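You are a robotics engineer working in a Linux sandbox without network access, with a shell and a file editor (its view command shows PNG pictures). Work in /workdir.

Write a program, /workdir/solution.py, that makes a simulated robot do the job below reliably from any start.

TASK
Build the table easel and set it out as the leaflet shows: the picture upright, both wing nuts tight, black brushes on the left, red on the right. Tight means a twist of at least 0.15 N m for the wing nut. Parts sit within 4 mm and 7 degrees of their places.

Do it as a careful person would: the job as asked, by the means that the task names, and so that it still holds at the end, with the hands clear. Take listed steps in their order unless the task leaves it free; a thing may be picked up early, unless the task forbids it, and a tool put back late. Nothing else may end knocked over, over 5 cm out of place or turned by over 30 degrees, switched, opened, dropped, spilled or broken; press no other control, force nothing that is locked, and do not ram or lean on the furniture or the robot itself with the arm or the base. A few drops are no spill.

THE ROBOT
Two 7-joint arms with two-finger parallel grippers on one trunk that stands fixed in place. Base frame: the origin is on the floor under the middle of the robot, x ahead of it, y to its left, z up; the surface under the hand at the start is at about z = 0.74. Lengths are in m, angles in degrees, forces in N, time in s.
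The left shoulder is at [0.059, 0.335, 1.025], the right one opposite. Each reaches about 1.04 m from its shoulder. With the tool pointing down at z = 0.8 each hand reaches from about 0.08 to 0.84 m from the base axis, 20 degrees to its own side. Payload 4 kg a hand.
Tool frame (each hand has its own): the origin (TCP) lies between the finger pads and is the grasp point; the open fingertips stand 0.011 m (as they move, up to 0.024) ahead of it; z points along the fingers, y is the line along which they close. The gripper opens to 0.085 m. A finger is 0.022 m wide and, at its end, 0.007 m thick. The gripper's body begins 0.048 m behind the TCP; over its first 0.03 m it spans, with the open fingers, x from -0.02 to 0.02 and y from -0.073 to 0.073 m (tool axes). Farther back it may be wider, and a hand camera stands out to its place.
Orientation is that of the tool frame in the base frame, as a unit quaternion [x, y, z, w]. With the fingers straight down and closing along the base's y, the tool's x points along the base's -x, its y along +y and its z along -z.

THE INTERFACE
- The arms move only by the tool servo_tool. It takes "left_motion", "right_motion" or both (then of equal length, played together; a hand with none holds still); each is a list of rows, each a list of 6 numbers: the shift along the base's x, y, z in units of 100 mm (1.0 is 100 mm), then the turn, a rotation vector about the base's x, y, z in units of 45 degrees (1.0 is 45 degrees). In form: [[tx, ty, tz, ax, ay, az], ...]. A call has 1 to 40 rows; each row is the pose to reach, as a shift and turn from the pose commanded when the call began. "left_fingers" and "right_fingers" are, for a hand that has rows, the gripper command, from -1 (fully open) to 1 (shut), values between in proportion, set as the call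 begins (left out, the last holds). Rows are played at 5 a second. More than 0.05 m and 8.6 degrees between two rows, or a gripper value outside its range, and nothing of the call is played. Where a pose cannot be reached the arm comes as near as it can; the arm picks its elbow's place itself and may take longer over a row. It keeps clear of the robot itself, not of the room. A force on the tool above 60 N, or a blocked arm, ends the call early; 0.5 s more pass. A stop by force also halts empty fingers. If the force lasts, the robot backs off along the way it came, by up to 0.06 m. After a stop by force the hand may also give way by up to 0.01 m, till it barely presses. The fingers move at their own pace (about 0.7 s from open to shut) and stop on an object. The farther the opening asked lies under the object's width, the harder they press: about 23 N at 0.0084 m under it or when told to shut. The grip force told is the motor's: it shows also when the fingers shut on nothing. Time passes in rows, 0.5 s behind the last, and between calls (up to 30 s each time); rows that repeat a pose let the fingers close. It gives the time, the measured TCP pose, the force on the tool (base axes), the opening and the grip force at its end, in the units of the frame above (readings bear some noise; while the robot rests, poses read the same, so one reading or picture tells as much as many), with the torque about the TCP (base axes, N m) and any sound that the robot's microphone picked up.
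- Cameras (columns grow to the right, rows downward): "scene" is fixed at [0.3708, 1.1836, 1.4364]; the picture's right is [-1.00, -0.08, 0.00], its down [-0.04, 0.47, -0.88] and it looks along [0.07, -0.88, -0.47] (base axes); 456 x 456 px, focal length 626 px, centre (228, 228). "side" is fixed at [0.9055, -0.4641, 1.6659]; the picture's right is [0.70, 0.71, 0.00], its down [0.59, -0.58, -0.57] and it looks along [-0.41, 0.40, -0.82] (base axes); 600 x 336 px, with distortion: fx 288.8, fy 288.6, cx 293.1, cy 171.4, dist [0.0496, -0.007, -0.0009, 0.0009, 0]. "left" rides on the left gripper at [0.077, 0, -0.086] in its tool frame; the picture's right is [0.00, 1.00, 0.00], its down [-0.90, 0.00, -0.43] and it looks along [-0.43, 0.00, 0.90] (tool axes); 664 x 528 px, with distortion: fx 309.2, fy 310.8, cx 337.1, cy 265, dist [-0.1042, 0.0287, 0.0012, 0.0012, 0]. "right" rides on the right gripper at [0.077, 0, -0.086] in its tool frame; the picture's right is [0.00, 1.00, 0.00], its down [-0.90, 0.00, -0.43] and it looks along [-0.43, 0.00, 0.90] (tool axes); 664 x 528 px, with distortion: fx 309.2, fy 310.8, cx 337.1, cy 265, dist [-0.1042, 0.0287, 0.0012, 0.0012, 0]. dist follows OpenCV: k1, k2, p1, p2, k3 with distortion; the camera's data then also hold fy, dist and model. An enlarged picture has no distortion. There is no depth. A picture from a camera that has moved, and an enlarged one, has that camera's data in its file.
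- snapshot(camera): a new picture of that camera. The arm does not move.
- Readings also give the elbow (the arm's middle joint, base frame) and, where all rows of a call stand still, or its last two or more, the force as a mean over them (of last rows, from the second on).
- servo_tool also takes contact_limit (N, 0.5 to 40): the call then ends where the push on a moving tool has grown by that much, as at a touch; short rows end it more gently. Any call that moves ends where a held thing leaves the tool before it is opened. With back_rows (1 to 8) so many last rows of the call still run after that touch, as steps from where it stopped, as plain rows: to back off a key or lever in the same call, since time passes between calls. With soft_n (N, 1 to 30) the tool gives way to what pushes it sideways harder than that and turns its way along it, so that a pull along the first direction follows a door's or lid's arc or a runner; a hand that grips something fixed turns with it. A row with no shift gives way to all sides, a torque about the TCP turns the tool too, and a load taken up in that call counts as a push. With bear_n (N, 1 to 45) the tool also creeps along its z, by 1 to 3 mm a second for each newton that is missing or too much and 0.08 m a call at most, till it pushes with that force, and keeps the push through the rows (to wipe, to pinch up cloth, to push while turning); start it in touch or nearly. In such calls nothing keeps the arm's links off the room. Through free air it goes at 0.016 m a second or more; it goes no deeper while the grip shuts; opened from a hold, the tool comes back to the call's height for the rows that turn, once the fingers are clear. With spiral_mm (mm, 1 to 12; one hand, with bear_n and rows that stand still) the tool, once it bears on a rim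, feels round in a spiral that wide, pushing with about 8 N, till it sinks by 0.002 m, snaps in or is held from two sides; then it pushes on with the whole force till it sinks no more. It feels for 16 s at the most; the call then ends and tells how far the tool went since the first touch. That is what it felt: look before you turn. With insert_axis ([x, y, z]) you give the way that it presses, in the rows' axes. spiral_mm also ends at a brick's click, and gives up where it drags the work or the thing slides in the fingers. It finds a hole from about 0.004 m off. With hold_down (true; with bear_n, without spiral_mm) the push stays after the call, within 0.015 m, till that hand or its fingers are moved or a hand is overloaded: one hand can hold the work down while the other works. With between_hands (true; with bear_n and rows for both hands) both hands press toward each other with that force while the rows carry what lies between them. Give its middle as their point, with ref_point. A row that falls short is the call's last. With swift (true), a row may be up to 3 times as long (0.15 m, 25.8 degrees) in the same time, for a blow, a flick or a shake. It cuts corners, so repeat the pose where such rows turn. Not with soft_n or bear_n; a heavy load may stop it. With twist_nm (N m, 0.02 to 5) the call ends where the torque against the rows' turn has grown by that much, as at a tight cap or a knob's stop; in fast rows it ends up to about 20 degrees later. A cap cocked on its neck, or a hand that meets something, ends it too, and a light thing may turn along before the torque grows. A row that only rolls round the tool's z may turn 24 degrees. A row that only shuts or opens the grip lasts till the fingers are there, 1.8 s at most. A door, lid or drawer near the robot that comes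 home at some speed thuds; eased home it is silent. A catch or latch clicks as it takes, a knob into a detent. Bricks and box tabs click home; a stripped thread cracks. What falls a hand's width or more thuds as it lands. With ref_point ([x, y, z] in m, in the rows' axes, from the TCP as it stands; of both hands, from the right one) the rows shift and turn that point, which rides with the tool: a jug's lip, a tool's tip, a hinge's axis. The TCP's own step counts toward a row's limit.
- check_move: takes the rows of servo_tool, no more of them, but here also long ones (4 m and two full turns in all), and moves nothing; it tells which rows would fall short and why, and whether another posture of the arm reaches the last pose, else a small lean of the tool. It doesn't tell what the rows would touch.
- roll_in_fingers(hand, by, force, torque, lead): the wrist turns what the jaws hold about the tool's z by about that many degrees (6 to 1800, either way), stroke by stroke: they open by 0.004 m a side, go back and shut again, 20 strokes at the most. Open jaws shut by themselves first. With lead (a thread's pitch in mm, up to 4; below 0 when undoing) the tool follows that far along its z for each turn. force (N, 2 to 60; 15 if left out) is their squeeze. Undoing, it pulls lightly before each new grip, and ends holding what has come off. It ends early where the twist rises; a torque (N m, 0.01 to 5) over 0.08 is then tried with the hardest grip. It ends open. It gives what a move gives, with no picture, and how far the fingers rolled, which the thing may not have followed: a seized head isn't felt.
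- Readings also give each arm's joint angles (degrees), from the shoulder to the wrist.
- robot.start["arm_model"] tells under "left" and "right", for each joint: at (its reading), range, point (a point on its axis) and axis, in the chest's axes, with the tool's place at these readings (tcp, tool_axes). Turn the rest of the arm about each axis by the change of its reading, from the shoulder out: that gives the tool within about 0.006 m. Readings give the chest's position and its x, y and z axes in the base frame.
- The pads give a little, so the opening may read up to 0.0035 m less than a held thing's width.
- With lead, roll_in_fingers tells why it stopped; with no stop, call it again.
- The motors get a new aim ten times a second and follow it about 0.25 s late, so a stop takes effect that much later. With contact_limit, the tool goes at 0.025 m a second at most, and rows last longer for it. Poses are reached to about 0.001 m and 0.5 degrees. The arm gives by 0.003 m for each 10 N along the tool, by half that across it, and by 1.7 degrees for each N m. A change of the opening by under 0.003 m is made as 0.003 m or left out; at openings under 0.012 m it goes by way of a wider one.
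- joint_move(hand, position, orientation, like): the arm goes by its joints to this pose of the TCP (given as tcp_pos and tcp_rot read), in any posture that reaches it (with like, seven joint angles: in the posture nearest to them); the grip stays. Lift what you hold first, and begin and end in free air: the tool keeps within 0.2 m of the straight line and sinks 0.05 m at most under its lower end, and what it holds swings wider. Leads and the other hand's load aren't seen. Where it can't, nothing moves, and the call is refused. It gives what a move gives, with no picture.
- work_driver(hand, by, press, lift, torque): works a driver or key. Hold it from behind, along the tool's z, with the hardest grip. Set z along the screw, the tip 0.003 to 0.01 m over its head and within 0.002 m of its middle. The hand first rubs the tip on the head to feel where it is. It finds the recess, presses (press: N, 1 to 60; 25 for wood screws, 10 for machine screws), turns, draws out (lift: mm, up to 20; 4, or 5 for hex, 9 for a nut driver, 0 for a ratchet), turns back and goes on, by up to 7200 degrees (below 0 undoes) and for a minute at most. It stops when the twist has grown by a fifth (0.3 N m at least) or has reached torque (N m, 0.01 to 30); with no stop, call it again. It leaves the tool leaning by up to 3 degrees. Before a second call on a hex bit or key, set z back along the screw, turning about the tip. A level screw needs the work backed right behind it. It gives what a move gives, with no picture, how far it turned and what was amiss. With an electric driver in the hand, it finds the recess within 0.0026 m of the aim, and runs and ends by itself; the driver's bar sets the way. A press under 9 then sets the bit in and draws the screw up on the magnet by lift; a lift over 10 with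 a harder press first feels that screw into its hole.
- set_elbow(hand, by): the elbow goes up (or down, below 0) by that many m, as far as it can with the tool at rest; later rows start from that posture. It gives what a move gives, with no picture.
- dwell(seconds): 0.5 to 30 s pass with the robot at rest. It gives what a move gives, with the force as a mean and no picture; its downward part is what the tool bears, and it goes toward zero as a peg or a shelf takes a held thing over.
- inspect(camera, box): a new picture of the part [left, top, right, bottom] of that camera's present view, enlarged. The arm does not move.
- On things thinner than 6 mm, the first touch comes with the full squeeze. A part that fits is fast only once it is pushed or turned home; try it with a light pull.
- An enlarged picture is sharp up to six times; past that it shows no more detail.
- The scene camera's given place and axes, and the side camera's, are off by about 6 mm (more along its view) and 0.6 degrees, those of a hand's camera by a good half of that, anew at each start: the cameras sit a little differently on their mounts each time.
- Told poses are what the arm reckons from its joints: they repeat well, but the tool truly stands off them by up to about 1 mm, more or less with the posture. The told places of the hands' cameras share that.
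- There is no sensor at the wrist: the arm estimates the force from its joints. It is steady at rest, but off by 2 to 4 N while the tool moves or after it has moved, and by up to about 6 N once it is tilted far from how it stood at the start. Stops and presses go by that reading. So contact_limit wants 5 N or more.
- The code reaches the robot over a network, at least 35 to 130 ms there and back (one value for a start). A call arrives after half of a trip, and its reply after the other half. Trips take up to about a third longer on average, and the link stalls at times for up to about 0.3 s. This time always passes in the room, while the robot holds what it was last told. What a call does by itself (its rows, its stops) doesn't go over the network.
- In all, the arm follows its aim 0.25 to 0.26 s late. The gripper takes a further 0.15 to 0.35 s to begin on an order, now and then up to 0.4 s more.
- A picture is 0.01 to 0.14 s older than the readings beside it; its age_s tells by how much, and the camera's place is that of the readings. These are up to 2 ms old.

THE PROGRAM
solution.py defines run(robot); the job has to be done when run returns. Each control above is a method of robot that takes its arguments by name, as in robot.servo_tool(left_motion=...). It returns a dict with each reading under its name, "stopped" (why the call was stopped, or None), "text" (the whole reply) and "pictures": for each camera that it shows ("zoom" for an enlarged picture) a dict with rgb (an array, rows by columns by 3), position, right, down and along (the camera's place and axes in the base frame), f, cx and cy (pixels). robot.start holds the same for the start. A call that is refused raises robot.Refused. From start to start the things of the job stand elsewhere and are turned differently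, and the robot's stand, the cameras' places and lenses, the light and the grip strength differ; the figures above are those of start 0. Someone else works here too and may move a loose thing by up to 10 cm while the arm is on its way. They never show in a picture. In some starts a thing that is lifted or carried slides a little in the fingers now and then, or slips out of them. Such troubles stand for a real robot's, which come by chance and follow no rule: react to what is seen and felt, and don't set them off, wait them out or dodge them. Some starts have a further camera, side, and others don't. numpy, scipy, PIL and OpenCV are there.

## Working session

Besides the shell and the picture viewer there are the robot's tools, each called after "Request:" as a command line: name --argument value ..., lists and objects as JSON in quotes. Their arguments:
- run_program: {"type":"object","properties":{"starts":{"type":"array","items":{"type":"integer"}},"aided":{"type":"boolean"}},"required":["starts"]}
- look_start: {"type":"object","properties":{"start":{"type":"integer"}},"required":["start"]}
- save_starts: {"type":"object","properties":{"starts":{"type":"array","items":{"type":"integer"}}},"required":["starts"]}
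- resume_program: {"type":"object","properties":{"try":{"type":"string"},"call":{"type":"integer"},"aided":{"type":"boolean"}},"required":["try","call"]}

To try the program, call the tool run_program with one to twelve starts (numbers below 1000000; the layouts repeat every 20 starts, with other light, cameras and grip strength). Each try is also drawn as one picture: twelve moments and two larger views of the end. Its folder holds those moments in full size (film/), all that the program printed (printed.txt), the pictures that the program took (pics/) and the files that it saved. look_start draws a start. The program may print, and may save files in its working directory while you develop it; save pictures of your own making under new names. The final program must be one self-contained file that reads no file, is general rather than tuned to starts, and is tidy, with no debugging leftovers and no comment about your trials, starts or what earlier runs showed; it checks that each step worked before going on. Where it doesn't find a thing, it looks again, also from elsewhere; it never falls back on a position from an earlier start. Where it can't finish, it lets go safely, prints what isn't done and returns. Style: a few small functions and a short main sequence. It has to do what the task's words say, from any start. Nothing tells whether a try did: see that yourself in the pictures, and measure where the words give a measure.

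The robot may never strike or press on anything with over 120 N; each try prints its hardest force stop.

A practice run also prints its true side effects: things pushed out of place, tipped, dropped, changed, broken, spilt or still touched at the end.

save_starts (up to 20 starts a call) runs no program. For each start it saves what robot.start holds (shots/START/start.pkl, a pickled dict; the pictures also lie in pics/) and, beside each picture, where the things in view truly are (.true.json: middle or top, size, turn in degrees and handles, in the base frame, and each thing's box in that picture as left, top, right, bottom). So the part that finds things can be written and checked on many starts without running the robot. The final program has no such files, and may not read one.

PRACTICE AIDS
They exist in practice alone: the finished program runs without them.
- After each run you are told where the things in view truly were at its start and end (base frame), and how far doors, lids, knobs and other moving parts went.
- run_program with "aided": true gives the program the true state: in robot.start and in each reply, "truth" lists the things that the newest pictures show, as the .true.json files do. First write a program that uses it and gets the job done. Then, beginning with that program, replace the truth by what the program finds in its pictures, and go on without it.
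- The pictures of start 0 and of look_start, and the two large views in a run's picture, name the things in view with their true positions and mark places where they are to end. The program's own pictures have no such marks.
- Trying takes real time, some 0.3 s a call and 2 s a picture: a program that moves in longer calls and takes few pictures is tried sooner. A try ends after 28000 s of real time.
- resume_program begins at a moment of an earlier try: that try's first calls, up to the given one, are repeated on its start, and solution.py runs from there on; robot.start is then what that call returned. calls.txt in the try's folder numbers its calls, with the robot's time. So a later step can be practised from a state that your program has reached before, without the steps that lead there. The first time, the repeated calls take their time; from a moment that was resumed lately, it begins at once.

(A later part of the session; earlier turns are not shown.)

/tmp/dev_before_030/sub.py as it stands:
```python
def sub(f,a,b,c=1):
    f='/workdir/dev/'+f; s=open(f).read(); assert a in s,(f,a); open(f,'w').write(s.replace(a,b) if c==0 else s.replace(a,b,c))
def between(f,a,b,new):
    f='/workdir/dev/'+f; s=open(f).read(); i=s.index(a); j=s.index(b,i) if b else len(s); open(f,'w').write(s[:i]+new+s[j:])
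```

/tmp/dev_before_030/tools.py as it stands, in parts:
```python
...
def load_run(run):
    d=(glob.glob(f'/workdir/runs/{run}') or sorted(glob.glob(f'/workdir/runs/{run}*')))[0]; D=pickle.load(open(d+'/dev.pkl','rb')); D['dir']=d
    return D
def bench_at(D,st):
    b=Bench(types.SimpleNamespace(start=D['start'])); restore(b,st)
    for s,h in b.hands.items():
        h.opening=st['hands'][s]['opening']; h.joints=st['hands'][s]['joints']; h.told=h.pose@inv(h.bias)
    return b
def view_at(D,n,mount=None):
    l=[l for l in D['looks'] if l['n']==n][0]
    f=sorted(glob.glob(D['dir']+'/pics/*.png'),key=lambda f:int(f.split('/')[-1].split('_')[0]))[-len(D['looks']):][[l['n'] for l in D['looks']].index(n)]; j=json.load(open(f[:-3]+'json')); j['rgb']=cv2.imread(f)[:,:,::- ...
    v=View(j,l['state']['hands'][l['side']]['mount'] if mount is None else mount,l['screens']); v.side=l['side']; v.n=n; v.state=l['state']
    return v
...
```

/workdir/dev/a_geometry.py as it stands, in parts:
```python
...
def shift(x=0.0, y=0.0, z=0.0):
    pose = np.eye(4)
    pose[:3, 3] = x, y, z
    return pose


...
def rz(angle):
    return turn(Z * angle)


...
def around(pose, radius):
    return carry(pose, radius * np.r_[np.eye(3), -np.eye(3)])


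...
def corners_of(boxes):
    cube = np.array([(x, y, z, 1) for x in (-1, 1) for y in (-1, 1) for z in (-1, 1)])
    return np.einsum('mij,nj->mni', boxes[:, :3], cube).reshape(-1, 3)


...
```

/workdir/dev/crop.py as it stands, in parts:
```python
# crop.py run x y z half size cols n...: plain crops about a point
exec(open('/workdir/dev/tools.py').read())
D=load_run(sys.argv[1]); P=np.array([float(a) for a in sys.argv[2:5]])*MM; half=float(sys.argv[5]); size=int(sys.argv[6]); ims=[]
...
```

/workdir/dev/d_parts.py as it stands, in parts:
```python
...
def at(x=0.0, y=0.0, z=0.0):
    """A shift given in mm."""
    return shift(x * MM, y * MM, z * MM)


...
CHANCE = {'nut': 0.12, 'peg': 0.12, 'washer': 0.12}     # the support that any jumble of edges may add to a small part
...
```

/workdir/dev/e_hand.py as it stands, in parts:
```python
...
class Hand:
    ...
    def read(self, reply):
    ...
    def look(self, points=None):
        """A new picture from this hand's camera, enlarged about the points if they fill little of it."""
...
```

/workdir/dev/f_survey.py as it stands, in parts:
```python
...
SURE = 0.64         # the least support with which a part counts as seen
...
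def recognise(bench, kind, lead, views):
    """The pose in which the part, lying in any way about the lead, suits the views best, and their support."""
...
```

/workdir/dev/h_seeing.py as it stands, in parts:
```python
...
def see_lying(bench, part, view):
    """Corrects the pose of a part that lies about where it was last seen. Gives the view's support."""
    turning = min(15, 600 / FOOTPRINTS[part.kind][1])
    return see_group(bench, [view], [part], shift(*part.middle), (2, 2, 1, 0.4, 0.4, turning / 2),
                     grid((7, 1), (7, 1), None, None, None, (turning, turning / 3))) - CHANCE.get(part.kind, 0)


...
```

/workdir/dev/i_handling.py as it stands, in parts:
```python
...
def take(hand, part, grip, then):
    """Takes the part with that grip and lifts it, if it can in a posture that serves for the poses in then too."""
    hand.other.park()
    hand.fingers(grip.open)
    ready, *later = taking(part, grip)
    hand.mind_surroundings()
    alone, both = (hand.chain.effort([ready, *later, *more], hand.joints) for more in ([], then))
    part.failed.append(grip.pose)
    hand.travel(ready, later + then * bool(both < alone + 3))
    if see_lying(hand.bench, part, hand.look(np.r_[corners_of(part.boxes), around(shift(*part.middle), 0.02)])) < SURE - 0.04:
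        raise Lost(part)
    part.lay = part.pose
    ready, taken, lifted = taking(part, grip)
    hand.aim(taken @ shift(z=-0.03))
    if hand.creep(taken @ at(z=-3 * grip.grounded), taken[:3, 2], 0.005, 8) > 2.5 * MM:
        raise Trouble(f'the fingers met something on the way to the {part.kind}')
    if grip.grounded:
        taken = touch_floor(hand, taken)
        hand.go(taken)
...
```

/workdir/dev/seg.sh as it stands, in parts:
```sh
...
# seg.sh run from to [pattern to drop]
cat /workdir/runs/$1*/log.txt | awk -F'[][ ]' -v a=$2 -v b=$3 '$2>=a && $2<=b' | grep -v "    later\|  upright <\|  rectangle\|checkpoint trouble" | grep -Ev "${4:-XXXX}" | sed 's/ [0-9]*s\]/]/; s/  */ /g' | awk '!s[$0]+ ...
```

```bash
cd /workdir; cat > /tmp/e.py <<'E'
exec(open('/workdir/dev/sub.py').read())
sub('h_seeing.py',") - CHANCE.get(part.kind, 0)\n",")\n")
sub('i_handling.py',"""    if see_lying(hand.bench, part, hand.look(np.r_[corners_of(part.boxes), around(shift(*part.middle), 0.02)])) < SURE - 0.04:
""","""    view = hand.look(np.r_[corners_of(part.boxes), around(shift(*part.middle), 0.02)])
    if see_lying(hand.bench, part, view) - CHANCE.get(part.kind, 0) < SURE - 0.04:
""")
E
python3 /tmp/e.py
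cat > /tmp/n4.py <<'E'
exec(open('/workdir/dev/tools.py').read())
import re
last=[]
def trace(*a): last.append(a)
for d in sorted(glob.glob('runs/03[02]_start*'))[int(sys.argv[1])::2]:
    log=open(d+'/log.txt').read()
    hits=[(int(m[1]),m[2],[float(x) for x in m[3].replace('|',' ').split()],float(m[4]),m[5]) for m in re.finditer(r'\[(\d+) \d+s\] recognise ([a-z ]+) <([^>]*)> <[^>]*> ([\d.]+) (\S+)',log)]
    hits=[h for h in hits if h[3]>(0.66 if h[1] in('nut','peg') else .45)]
    if not hits: continue
    D=load_run(d.split('/')[1]); L=[l['n'] for l in D['looks']]
    for n,kind,lead,s,col in hits:
        j=L.index(n); vs=[view_at(D,L[j-1]),view_at(D,L[j])]; b=bench_at(D,vs[1].state)
        p,s2=recognise(b,kind,at(*lead[:3])@rz(lead[5]),vs); l=[l for l in last if l[2] is p][0]
        print('%s %.2f'%(kind[:3],s2),d[-10:-8],d[-2:],n,'was %.2f'%s,l[3],'col %.2f'%max([0,*l[4]]),'cl %.1f'%l[5],np.round(p[:2,3]*1000),flush=True)
E
(python3 /tmp/n4.py 0 > /tmp/o0 & python3 /tmp/n4.py 1 > /tmp/o1; wait); cat /tmp/o0 /tmp/o1 | sort -r | awk '!($1=="nut" && $2>0.79 && c++>3)'
```

```text
upr 0.68 32 53 766 was 0.62 [0.56 0.8 ] col 0.36 cl 2.0 [360. 147.]
upr 0.65 32 53 2119 was 0.60 [0.54 0.76] col 0.55 cl 3.9 [359. 151.]
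upr 0.64 32 53 2409 was 0.61 [0.64 0.64] col 0.11 cl -1.8 [ 647. -473.]
upr 0.63 32 53 875 was 0.64 [0.56 0.7 ] col 0.50 cl 0.5 [358. 146.]
upr 0.63 32 53 838 was 0.61 [0.57 0.7 ] col 0.11 cl 3.6 [ 652. -348.]
upr 0.62 32 53 5394 was 0.58 [0.69 0.56] col 0.12 cl -1.8 [ 654. -210.]
upr 0.61 32 53 641 was 0.63 [0.47 0.75] col 0.55 cl 3.3 [351. 356.]
upr 0.61 32 53 5711 was 0.62 [0.6  0.62] col 0.10 cl 4.2 [ 654. -116.]
upr 0.61 32 53 2324 was 0.61 [0.58 0.64] col 0.22 cl 5.5 [ 648. -470.]
upr 0.61 32 53 1233 was 0.62 [0.61 0.61] col 0.11 cl 3.9 [ 655. -123.]
upr 0.60 32 53 6778 was 0.59 [0.57 0.63] col 0.13 cl 1.2 [ 652. -350.]
upr 0.60 32 53 6764 was 0.63 [0.46 0.73] col 0.47 cl -0.5 [358. 143.]
upr 0.60 32 53 6417 was 0.58 [0.64 0.57] col 0.13 cl -1.4 [ 654. -211.]
upr 0.60 32 53 6014 was 0.58 [0.63 0.58] col 0.09 cl 5.0 [ 654. -120.]
upr 0.60 32 53 4477 was 0.59 [0.61 0.58] col 0.08 cl 2.6 [ 649. -387.]
upr 0.60 32 53 2792 was 0.59 [0.62 0.58] col 0.21 cl 2.4 [ 653. -203.]
upr 0.60 32 53 2552 was 0.61 [0.47 0.72] col 0.44 cl -1.4 [359. 143.]
upr 0.60 32 53 2237 was 0.57 [0.69 0.51] col 0.27 cl -0.1 [516. 151.]
upr 0.60 32 53 1317 was 0.57 [0.58 0.62] col 0.19 cl 0.4 [ 654. -196.]
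upr 0.59 32 53 711 was 0.67 [0.69 0.7 ] col 0.01 cl 3.6 [653. -62.]
upr 0.59 32 53 681 was 0.61 [0.76 0.43] col 0.21 cl 5.9 [ 648. -482.]
upr 0.59 32 53 5594 was 0.57 [0.61 0.56] col 0.14 cl 6.0 [ 651. -344.]
upr 0.59 32 53 5493 was 0.62 [0.58 0.61] col 0.24 cl -3.1 [509. 375.]
upr 0.59 32 53 3723 was 0.56 [0.45 0.73] col 0.43 cl 0.4 [358. 146.]
upr 0.59 32 53 3086 was 0.61 [0.73 0.45] col 0.52 cl 2.0 [352. 359.]
upr 0.59 32 53 2886 was 0.58 [0.58 0.61] col 0.28 cl 1.2 [ 653. -245.]
upr 0.59 32 53 1555 was 0.58 [0.64 0.54] col 0.19 cl -0.6 [ 654. -199.]
upr 0.59 32 53 1487 was 0.58 [0.54 0.64] col 0.20 cl 5.9 [ 648. -470.]
upr 0.59 32 53 1262 was 0.57 [0.66 0.51] col 0.22 cl -1.4 [ 654. -199.]
upr 0.58 32 53 4911 was 0.57 [0.52 0.63] col 0.26 cl 1.6 [ 649. -470.]
upr 0.58 32 53 4407 was 0.57 [0.55 0.6 ] col 0.13 cl 0.0 [ 654. -194.]
upr 0.58 32 53 4145 was 0.57 [0.62 0.54] col 0.08 cl -0.7 [ 650. -204.]
upr 0.58 32 53 379 was 0.57 [0.6  0.55] col 0.19 cl 1.8 [ 654. -211.]
upr 0.58 32 53 3587 was 0.59 [0.63 0.53] col 0.13 cl 2.5 [ 654. -172.]
upr 0.58 32 53 300 was 0.61 [0.51 0.64] col 0.13 cl 5.8 [ 649. -425.]
upr 0.57 32 53 6009 was 0.58 [0.57 0.57] col 0.09 cl 6.0 [ 653. -172.]
upr 0.57 32 53 5911 was 0.62 [0.36 0.78] col 0.53 cl 2.7 [352. 355.]
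upr 0.57 32 53 5793 was 0.57 [0.56 0.57] col 0.09 cl -0.0 [ 654. -195.]
upr 0.57 32 53 5530 was 0.58 [0.58 0.56] col 0.18 cl 5.6 [ 653. -207.]
upr 0.57 32 53 5520 was 0.57 [0.53 0.61] col 0.20 cl 5.7 [ 648. -470.]
upr 0.57 32 53 3549 was 0.59 [0.58 0.57] col 0.17 cl 0.5 [ 651. -419.]
upr 0.57 32 53 2939 was 0.56 [0.52 0.62] col 0.12 cl 7.0 [ 649. -425.]
upr 0.57 32 53 1879 was 0.59 [0.54 0.61] col 0.12 cl 2.5 [ 655. -194.]
upr 0.57 32 53 1795 was 0.56 [0.58 0.55] col 0.14 cl -1.3 [ 654. -211.]
upr 0.56 32 53 6492 was 0.56 [0.63 0.49] col 0.18 cl 0.5 [ 655. -208.]
upr 0.56 32 53 6286 was 0.59 [0.5  0.62] col 0.52 cl -0.4 [358. 144.]
upr 0.56 32 53 4459 was 0.57 [0.54 0.59] col 0.12 cl 2.4 [ 651. -409.]
upr 0.56 32 53 236 was 0.55 [0.61 0.5 ] col 0.08 cl 1.2 [ 653. -336.]
upr 0.56 32 53 2086 was 0.46 [0.49 0.62] col 0.54 cl 0.5 [358. 146.]
upr 0.55 32 53 950 was 0.50 [0.61 0.49] col 0.63 cl 0.5 [368. 365.]
upr 0.55 32 53 716 was 0.55 [0.64 0.46] col 0.16 cl 1.4 [ 653. -172.]
upr 0.55 32 53 6699 was 0.55 [0.55 0.54] col 0.22 cl 0.0 [ 653. -241.]
upr 0.55 32 53 5866 was 0.56 [0.5  0.61] col 0.12 cl 1.3 [ 650. -415.]
upr 0.55 32 53 4921 was 0.67 [0.63 0.66] col 0.05 cl -1.5 [ 652. -172.]
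upr 0.55 32 53 281 was 0.57 [0.48 0.62] col 0.27 cl 2.2 [ 649. -470.]
upr 0.54 32 53 788 was 0.51 [0.53 0.56] col 0.25 cl -0.7 [510. 375.]
upr 0.54 32 53 6567 was 0.55 [0.61 0.46] col 0.12 cl 1.1 [ 656. -132.]
upr 0.54 32 53 3341 was 0.50 [0.47 0.6 ] col 0.57 cl 3.2 [352. 358.]
upr 0.54 32 53 3178 was 0.54 [0.49 0.59] col 0.49 cl 3.8 [374. 161.]
upr 0.54 32 53 3019 was 0.56 [0.59 0.5 ] col 0.17 cl 2.3 [ 654. -211.]
upr 0.54 32 53 2383 was 0.53 [0.53 0.54] col 0.09 cl 2.9 [ 653. -171.]
upr 0.53 32 53 6253 was 0.52 [0.59 0.47] col 0.39 cl 2.9 [359. 363.]
upr 0.53 32 53 5825 was 0.52 [0.57 0.49] col 0.84 cl 2.5 [368. 363.]
upr 0.53 32 53 5768 was 0.53 [0.55 0.51] col 0.30 cl 2.3 [ 649. -485.]
upr 0.53 32 53 4349 was 0.54 [0.56 0.5 ] col 0.10 cl -2.3 [438. 153.]
upr 0.53 32 53 4339 was 0.55 [0.51 0.55] col 0.19 cl -1.9 [505. 373.]
upr 0.53 32 53 4281 was 0.54 [0.58 0.49] col 0.88 cl 2.2 [368. 363.]
upr 0.53 32 53 3211 was 0.53 [0.5  0.57] col 0.44 cl 4.1 [356. 360.]
upr 0.53 32 53 1985 was 0.63 [0.63 0.62] col 0.04 cl -0.6 [ 649. -373.]
upr 0.53 32 53 1666 was 0.51 [0.55 0.5 ] col 0.21 cl 1.6 [ 653. -200.]
upr 0.52 32 53 6522 was 0.53 [0.39 0.64] col 0.54 cl 2.6 [351. 355.]
upr 0.52 32 53 525 was 0.51 [0.5  0.54] col 0.30 cl 2.7 [517. 173.]
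upr 0.52 32 53 5004 was 0.53 [0.46 0.58] col 0.25 cl 4.1 [ 648. -483.]
upr 0.52 32 53 3823 was 0.52 [0.56 0.47] col 0.79 cl 2.2 [375. 150.]
upr 0.52 32 53 2729 was 0.53 [0.58 0.47] col 0.52 cl 1.5 [368. 364.]
upr 0.52 32 53 2598 was 0.49 [0.58 0.47] col 0.75 cl 2.7 [375. 150.]
upr 0.52 32 53 2449 was 0.51 [0.59 0.45] col 0.09 cl 1.2 [ 656. -133.]
upr 0.52 32 53 2068 was 0.49 [0.54 0.5 ] col 0.27 cl -3.2 [260. 143.]
upr 0.52 32 53 1642 was 0.54 [0.62 0.43] col 0.26 cl 0.4 [510. 373.]
upr 0.51 32 53 6582 was 0.49 [0.47 0.55] col 0.29 cl -0.7 [ 175. -560.]
upr 0.51 32 53 6497 was 0.62 [0.57 0.65] col 0.06 cl 0.8 [ 652. -337.]
upr 0.51 32 53 6407 was 0.51 [0.56 0.46] col 0.37 cl 1.4 [ 653. -242.]
upr 0.51 32 53 6373 was 0.52 [0.39 0.63] col 0.22 cl 0.4 [517. 150.]
upr 0.51 32 53 6306 was 0.51 [0.47 0.56] col 0.22 cl 3.5 [ 648. -484.]
upr 0.51 32 53 4887 was 0.56 [0.72 0.3 ] col 0.44 cl 1.3 [352. 354.]
upr 0.51 32 53 2804 was 0.50 [0.45 0.57] col 0.08 cl 0.0 [ 654. -128.]
upr 0.50 32 53 6675 was 0.47 [0.44 0.56] col 0.21 cl 2.7 [509. 419.]
upr 0.50 32 53 4869 was 0.48 [0.47 0.53] col 0.30 cl -3.6 [356. 146.]
upr 0.50 32 53 4529 was 0.49 [0.52 0.47] col 0.26 cl -2.6 [259. 144.]
upr 0.49 32 53 985 was 0.52 [0.61 0.37] col 0.26 cl 3.3 [362. 142.]
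upr 0.49 32 53 6704 was 0.60 [0.57 0.61] col 0.06 cl 3.1 [ 652. -340.]
upr 0.49 32 53 5735 was 0.48 [0.54 0.44] col 0.32 cl -1.3 [368. 433.]
upr 0.49 32 53 5599 was 0.51 [0.58 0.41] col 0.31 cl 2.6 [ 652. -281.]
upr 0.49 32 53 5535 was 0.59 [0.57 0.62] col 0.07 cl 4.5 [ 654. -110.]
upr 0.49 32 53 4324 was 0.48 [0.57 0.41] col 0.31 cl 1.2 [359. 147.]
upr 0.49 32 53 3272 was 0.52 [0.43 0.55] col 0.36 cl 0.6 [350. 407.]
upr 0.49 32 53 2618 was 0.50 [0.64 0.34] col 0.20 cl -2.5 [355. 438.]
upr 0.49 32 53 2459 was 0.48 [0.49 0.49] col 0.30 cl -1.6 [ 653. -243.]
upr 0.48 32 53 4821 was 0.49 [0.56 0.41] col 0.74 cl 0.8 [368. 350.]
upr 0.48 32 53 3939 was 0.47 [0.44 0.52] col 0.30 cl -1.2 [ 653. -243.]
upr 0.47 32 53 880 was 0.48 [0.42 0.53] col 0.43 cl -2.0 [465. 434.]
upr 0.47 32 53 851 was 0.58 [0.53 0.6 ] col 0.02 cl 1.4 [655. -93.]
upr 0.47 32 53 5314 was 0.47 [0.54 0.41] col 0.31 cl 3.2 [350. 354.]
upr 0.47 32 53 5029 was 0.57 [0.62 0.53] col 0.06 cl 0.9 [ 653. -334.]
upr 0.47 32 53 4826 was 0.46 [0.49 0.45] col 0.41 cl -1.0 [330. 435.]
upr 0.47 32 53 4074 was 0.59 [0.51 0.64] col 0.01 cl 2.3 [ 652. -272.]
upr 0.47 32 53 2871 was 0.47 [0.51 0.43] col 0.10 cl 1.6 [ 648. -408.]
upr 0.47 32 53 2041 was 0.48 [0.58 0.36] col 0.25 cl 5.0 [358. 152.]
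upr 0.47 32 53 1322 was 0.56 [0.61 0.53] col 0.07 cl 1.1 [ 656. -115.]
upr 0.46 32 53 5684 was 0.47 [0.42 0.5 ] col 0.29 cl -2.0 [700. 434.]
upr 0.45 32 53 4931 was 0.55 [0.54 0.55] col 0.02 cl -1.5 [ 653. -111.]
upr 0.44 32 53 749 was 0.54 [0.57 0.51] col 0.07 cl 0.8 [ 655. -171.]
upr 0.44 32 53 5701 was 0.55 [0.54 0.55] col 0.08 cl 3.0 [ 653. -171.]
upr 0.44 32 53 4546 was 0.53 [0.59 0.48] col 0.06 cl 1.3 [ 655. -171.]
upr 0.44 32 53 4487 was 0.54 [0.53 0.55] col 0.01 cl 1.2 [ 654. -274.]
upr 0.44 32 53 4037 was 0.46 [0.36 0.52] col 0.39 cl -2.9 [536. 434.]
upr 0.44 32 53 3430 was 0.45 [0.38 0.51] col 0.15 cl 2.0 [515. 207.]
upr 0.44 32 53 2608 was 0.45 [0.44 0.45] col 0.20 cl -2.2 [253. 360.]
upr 0.43 32 53 1193 was 0.58 [0.57 0.49] col 0.01 cl -3.9 [ 650. -295.]
upr 0.42 32 53 389 was 0.55 [0.56 0.49] col 0.07 cl -3.7 [ 655. -336.]
upr 0.41 32 53 3957 was 0.51 [0.66 0.36] col 0.05 cl 0.2 [ 653. -172.]
upr 0.41 32 53 3461 was 0.49 [0.52 0.5 ] col 0.01 cl -0.8 [656. -63.]
upr 0.40 32 53 6019 was 0.50 [0.51 0.49] col 0.01 cl 2.2 [656. -24.]
upr 0.39 32 53 1678 was 0.48 [0.45 0.52] col 0.04 cl -2.0 [ 657. -124.]
upr 0.33 32 53 448 was 0.46 [0.52 0.34] col 0.05 cl 1.9 [ 648. -388.]
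upr 0.00 32 53 97 was 0.50 [0.69 0.49] col 0.28 cl -6.6 [359. 146.]
upr 0.00 32 53 913 was 0.46 [0.56 0.33] col 0.19 cl -6.4 [352. 371.]
upr 0.00 32 53 6814 was 0.85 [0.81 0.88] col 0.39 cl -12.5 [353. 365.]
upr 0.00 32 53 6263 was 0.45 [0.41 0.47] col 0.23 cl -5.5 [259. 143.]
upr 0.00 32 53 6174 was 0.49 [0.5 0.5] col 0.06 cl -10.1 [ 668. -725.]
upr 0.00 32 53 593 was 0.55 [0.52 0.56] col 0.09 cl -12.8 [225. 150.]
upr 0.00 32 53 5589 was 0.52 [0.51 0.46] col 0.09 cl -6.3 [ 647. -461.]
upr 0.00 32 53 5335 was 0.48 [0.68 0.63] col 0.27 cl -5.1 [353. 366.]
upr 0.00 32 53 5271 was 0.57 [0.58 0.56] col 0.08 cl -18.0 [231. 151.]
upr 0.00 32 53 5137 was 0.47 [0.43 0.49] col 0.41 cl -4.6 [556. 435.]
upr 0.00 32 53 5127 was 0.46 [0.43 0.48] col 0.48 cl -4.1 [464. 435.]
upr 0.00 32 53 5014 was 0.57 [0.61 0.52] col 0.13 cl -5.4 [ 655. -172.]
upr 0.00 32 53 499 was 0.47 [0.47 0.46] col 0.01 cl -11.3 [ 669. -724.]
upr 0.00 32 53 4781 was 0.46 [0.44 0.48] col 0.20 cl -6.0 [285. 148.]
upr 0.00 32 53 4771 was 0.45 [0.53 0.4 ] col 0.05 cl -15.2 [519. 155.]
upr 0.00 32 53 4595 was 0.48 [0.58 0.39] col 0.29 cl -6.1 [266. 143.]
upr 0.00 32 53 4509 was 0.46 [0.56 0.27] col 0.18 cl -6.6 [351. 371.]
upr 0.00 32 53 4472 was 0.50 [0.53 0.6 ] col 0.28 cl -11.1 [ 648. -473.]
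upr 0.00 32 53 438 was 0.51 [0.66 0.61] col 0.77 cl -17.8 [ 331. -195.]
upr 0.00 32 53 4251 was 0.49 [0.56 0.41] col 0.34 cl -5.6 [ 654. -459.]
upr 0.00 32 53 4165 was 0.54 [0.55 0.52] col 0.14 cl -4.8 [ 654. -350.]
upr 0.00 32 53 3976 was 0.49 [0.61 0.3 ] col 0.45 cl -5.2 [260. 137.]
upr 0.00 32 53 3768 was 0.54 [0.51 0.59] col 0.58 cl -10.5 [380. 147.]
upr 0.00 32 53 3657 was 0.48 [0.46 0.5 ] col 0.05 cl -8.4 [ 668. -725.]
upr 0.00 32 53 351 was 0.51 [0.63 0.57] col 0.20 cl -4.7 [ 653. -457.]
upr 0.00 32 53 3425 was 0.60 [0.62 0.57] col 0.13 cl -7.4 [509. 375.]
upr 0.00 32 53 3359 was 0.47 [0.45 0.49] col 0.20 cl -9.5 [284. 149.]
upr 0.00 32 53 3282 was 0.47 [0.58 0.34] col 0.60 cl -5.2 [259. 137.]
upr 0.00 32 53 324 was 0.52 [0.55 0.57] col 0.30 cl -4.5 [509. 376.]
upr 0.00 32 53 3136 was 0.82 [0.85 0.86] col 0.34 cl -12.7 [353. 365.]
upr 0.00 32 53 3009 was 0.50 [0.45 0.53] col 0.05 cl -9.7 [ 669. -725.]
upr 0.00 32 53 2861 was 0.50 [0.62 0.59] col 0.78 cl -17.9 [ 331. -196.]
upr 0.00 32 53 2530 was 0.57 [0.56 0.6 ] col 0.07 cl -17.5 [231. 151.]
upr 0.00 32 53 2497 was 0.47 [0.45 0.49] col 0.01 cl -8.3 [ 669. -724.]
upr 0.00 32 53 2469 was 0.49 [0.6  0.34] col 0.01 cl -4.9 [658. -62.]
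upr 0.00 32 53 2020 was 0.84 [0.83 0.92] col 0.32 cl -12.0 [359. 146.]
upr 0.00 32 53 2010 was 0.51 [0.52 0.52] col 0.25 cl -9.9 [355. 329.]
upr 0.00 32 53 1588 was 0.52 [0.59 0.5 ] col 0.33 cl -10.8 [ 653. -244.]
upr 0.00 32 53 1451 was 0.61 [0.61 0.56] col 0.08 cl -18.4 [231. 151.]
upr 0.00 32 53 1350 was 0.53 [0.59 0.47] col 0.13 cl -6.8 [ 655. -128.]
pot 1.00 32 54 1367 was 0.96 [1. 1.] col 0.71 cl -0.4 [ 557. -353.]
pot 1.00 30 38 1076 was 0.99 [1.   0.99] col 0.61 cl 0.3 [ 719. -268.]
pot 0.99 32 49 1563 was 0.94 [1.   0.98] col 0.71 cl 0.7 [ 656. -497.]
pot 0.99 30 41 1047 was 0.97 [0.99 0.99] col 0.61 cl -0.6 [ 493. -470.]
pot 0.98 32 49 1515 was 0.98 [0.95 1.  ] col 0.46 cl -0.1 [440. -80.]
pot 0.98 30 32 1206 was 0.95 [0.99 0.96] col 0.62 cl -0.2 [698. -87.]
pot 0.97 32 45 1183 was 0.96 [0.99 0.95] col 0.64 cl 1.5 [ 477. -545.]
pot 0.97 32 45 1139 was 0.96 [0.94 0.99] col 0.66 cl 1.6 [ 628. -308.]
pot 0.97 30 41 1079 was 0.96 [1.   0.95] col 0.69 cl 0.1 [ 687. -401.]
pot 0.97 30 38 1120 was 0.98 [1.   0.93] col 0.67 cl -0.2 [ 770. -375.]
pot 0.97 30 32 1168 was 0.96 [1.   0.93] col 0.57 cl 0.4 [ 596. -436.]
pot 0.96 32 54 1410 was 0.99 [1.   0.92] col 0.59 cl 0.5 [297.  47.]
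peg 0.83 32 46 290 was 0.95 [0.95 0.94] col 0.23 cl 4.3 [516. -51.]
peg 0.61 32 46 900 was 0.70 [0.78 0.69] col 0.24 cl -0.2 [ 761. -138.]
peg 0.61 32 46 878 was 0.83 [0.68 0.78] col 0.29 cl 1.0 [ 763. -135.]
peg 0.60 32 46 908 was 0.71 [0.66 0.79] col 0.29 cl 5.1 [ 763. -127.]
peg 0.57 32 46 852 was 0.70 [0.9  0.48] col 0.23 cl 2.0 [ 763. -123.]
peg 0.56 32 46 865 was 0.74 [0.82 0.53] col 0.16 cl 1.3 [ 766. -107.]
peg 0.55 32 46 928 was 0.67 [0.84 0.5 ] col 0.17 cl 0.1 [ 766. -108.]
pal 0.97 32 54 1328 was 1.00 [0.94 1.  ] col 1.00 cl -1.2 [ 441. -189.]
pal 0.94 30 38 1044 was 0.91 [0.92 0.96] col 1.00 cl -1.2 [ 561. -391.]
nut 0.86 32 49 1222 was 0.69 [0.97 0.99] col 0.30 cl 0.2 [ 452. -230.]
nut 0.86 32 45 859 was 0.73 [0.99 0.97] col 0.16 cl 0.3 [ 347. -279.]
nut 0.86 32 42 763 was 0.77 [0.98 0.98] col 0.17 cl -0.8 [ 505. -388.]
nut 0.85 32 55 846 was 0.90 [0.97] col 0.09 cl 0.5 [ 531. -105.]
nut 0.79 32 49 481 was 0.88 [0.88 0.94] col 0.11 cl 1.2 [ 590. -392.]
nut 0.78 32 49 1114 was 0.89 [0.85 0.95] col 0.17 cl 2.1 [ 478. -218.]
nut 0.76 30 34 565 was 0.91 [0.95 0.81] col 0.23 cl -0.6 [ 317. -101.]
nut 0.75 32 55 507 was 0.78 [0.85 0.88] col 0.23 cl 2.3 [ 198. -324.]
nut 0.72 32 49 782 was 0.77 [0.93 0.96] col 0.07 cl -1.8 [ 451. -292.]
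nut 0.56 32 55 799 was 0.68 [0.61 0.74] col 0.17 cl 0.5 [ 676. -306.]
nut 0.55 32 55 851 was 0.66 [0.56 0.79] col 0.15 cl -0.6 [ 677. -304.]
nut 0.55 32 55 815 was 0.73 [0.58 0.77] col 0.17 cl -1.1 [ 677. -307.]
nut 0.53 32 55 747 was 0.69 [0.61 0.69] col 0.18 cl -0.8 [ 675. -315.]
nut 0.52 32 55 673 was 0.71 [0.53 0.76] col 0.14 cl -0.3 [ 677. -306.]
nut 0.47 32 55 807 was 0.67 [0.63 0.55] col 0.16 cl -1.9 [ 677. -316.]
nut 0.41 32 49 878 was 0.67 [0.63 0.62] col 0.03 cl 0.6 [ 864. -124.]
nut 0.41 32 42 918 was 0.66 [0.66 0.61] col 0.04 cl 0.2 [ 895. -217.]
nut 0.00 32 45 884 was 0.68 [0.61 0.69] col 0.17 cl -4.0 [ 706. -269.]
nut 0.00 32 42 1164 was 0.74 [0.71 0.27] col 0.23 cl -9.5 [ 677. -146.]
cla 0.97 32 57 359 was 0.97 [0.94 1.  ] col 0.61 cl -1.5 [926. 294.]
cla 0.90 30 41 348 was 0.89 [0.9  0.91] col 0.74 cl -1.7 [772. 380.]
cla 0.83 32 45 364 was 0.88 [0.8  0.86] col 0.67 cl 0.0 [734. 118.]
bru 0.97 30 32 1398 was 0.73 [0.94 1.  ] col 1.00 cl 2.0 [334.  71.]
bru 0.62 30 38 1470 was 0.69 [0.67 0.57] col 1.00 cl -3.0 [556. 432.]
bru 0.55 30 38 1532 was 0.70 [0.53 0.56] col 1.00 cl -3.1 [502. 429.]
bru 0.49 30 38 1566 was 0.67 [0.57 0.41] col 1.00 cl 6.4 [809. 428.]
bru 0.48 30 38 1633 was 0.63 [0.61 0.34] col 1.00 cl 1.7 [823. 431.]
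bru 0.45 30 38 1638 was 0.57 [0.53 0.36] col 1.00 cl 2.7 [829. 430.]
bru 0.00 30 38 1661 was 0.69 [0.57 0.54] col 1.00 cl -7.2 [790. 431.]
bru 0.00 30 38 1648 was 0.60 [0.57 0.62] col 1.00 cl -4.9 [935. 432.]
bru 0.00 30 38 1628 was 0.64 [0.54 0.71] col 1.00 cl -7.5 [646. 430.]
bru 0.00 30 38 1600 was 0.70 [0.63 0.6 ] col 1.00 cl -7.2 [702. 431.]
bru 0.00 30 38 1503 was 0.69 [0.54 0.54] col 1.00 cl -5.4 [678. 430.]
```

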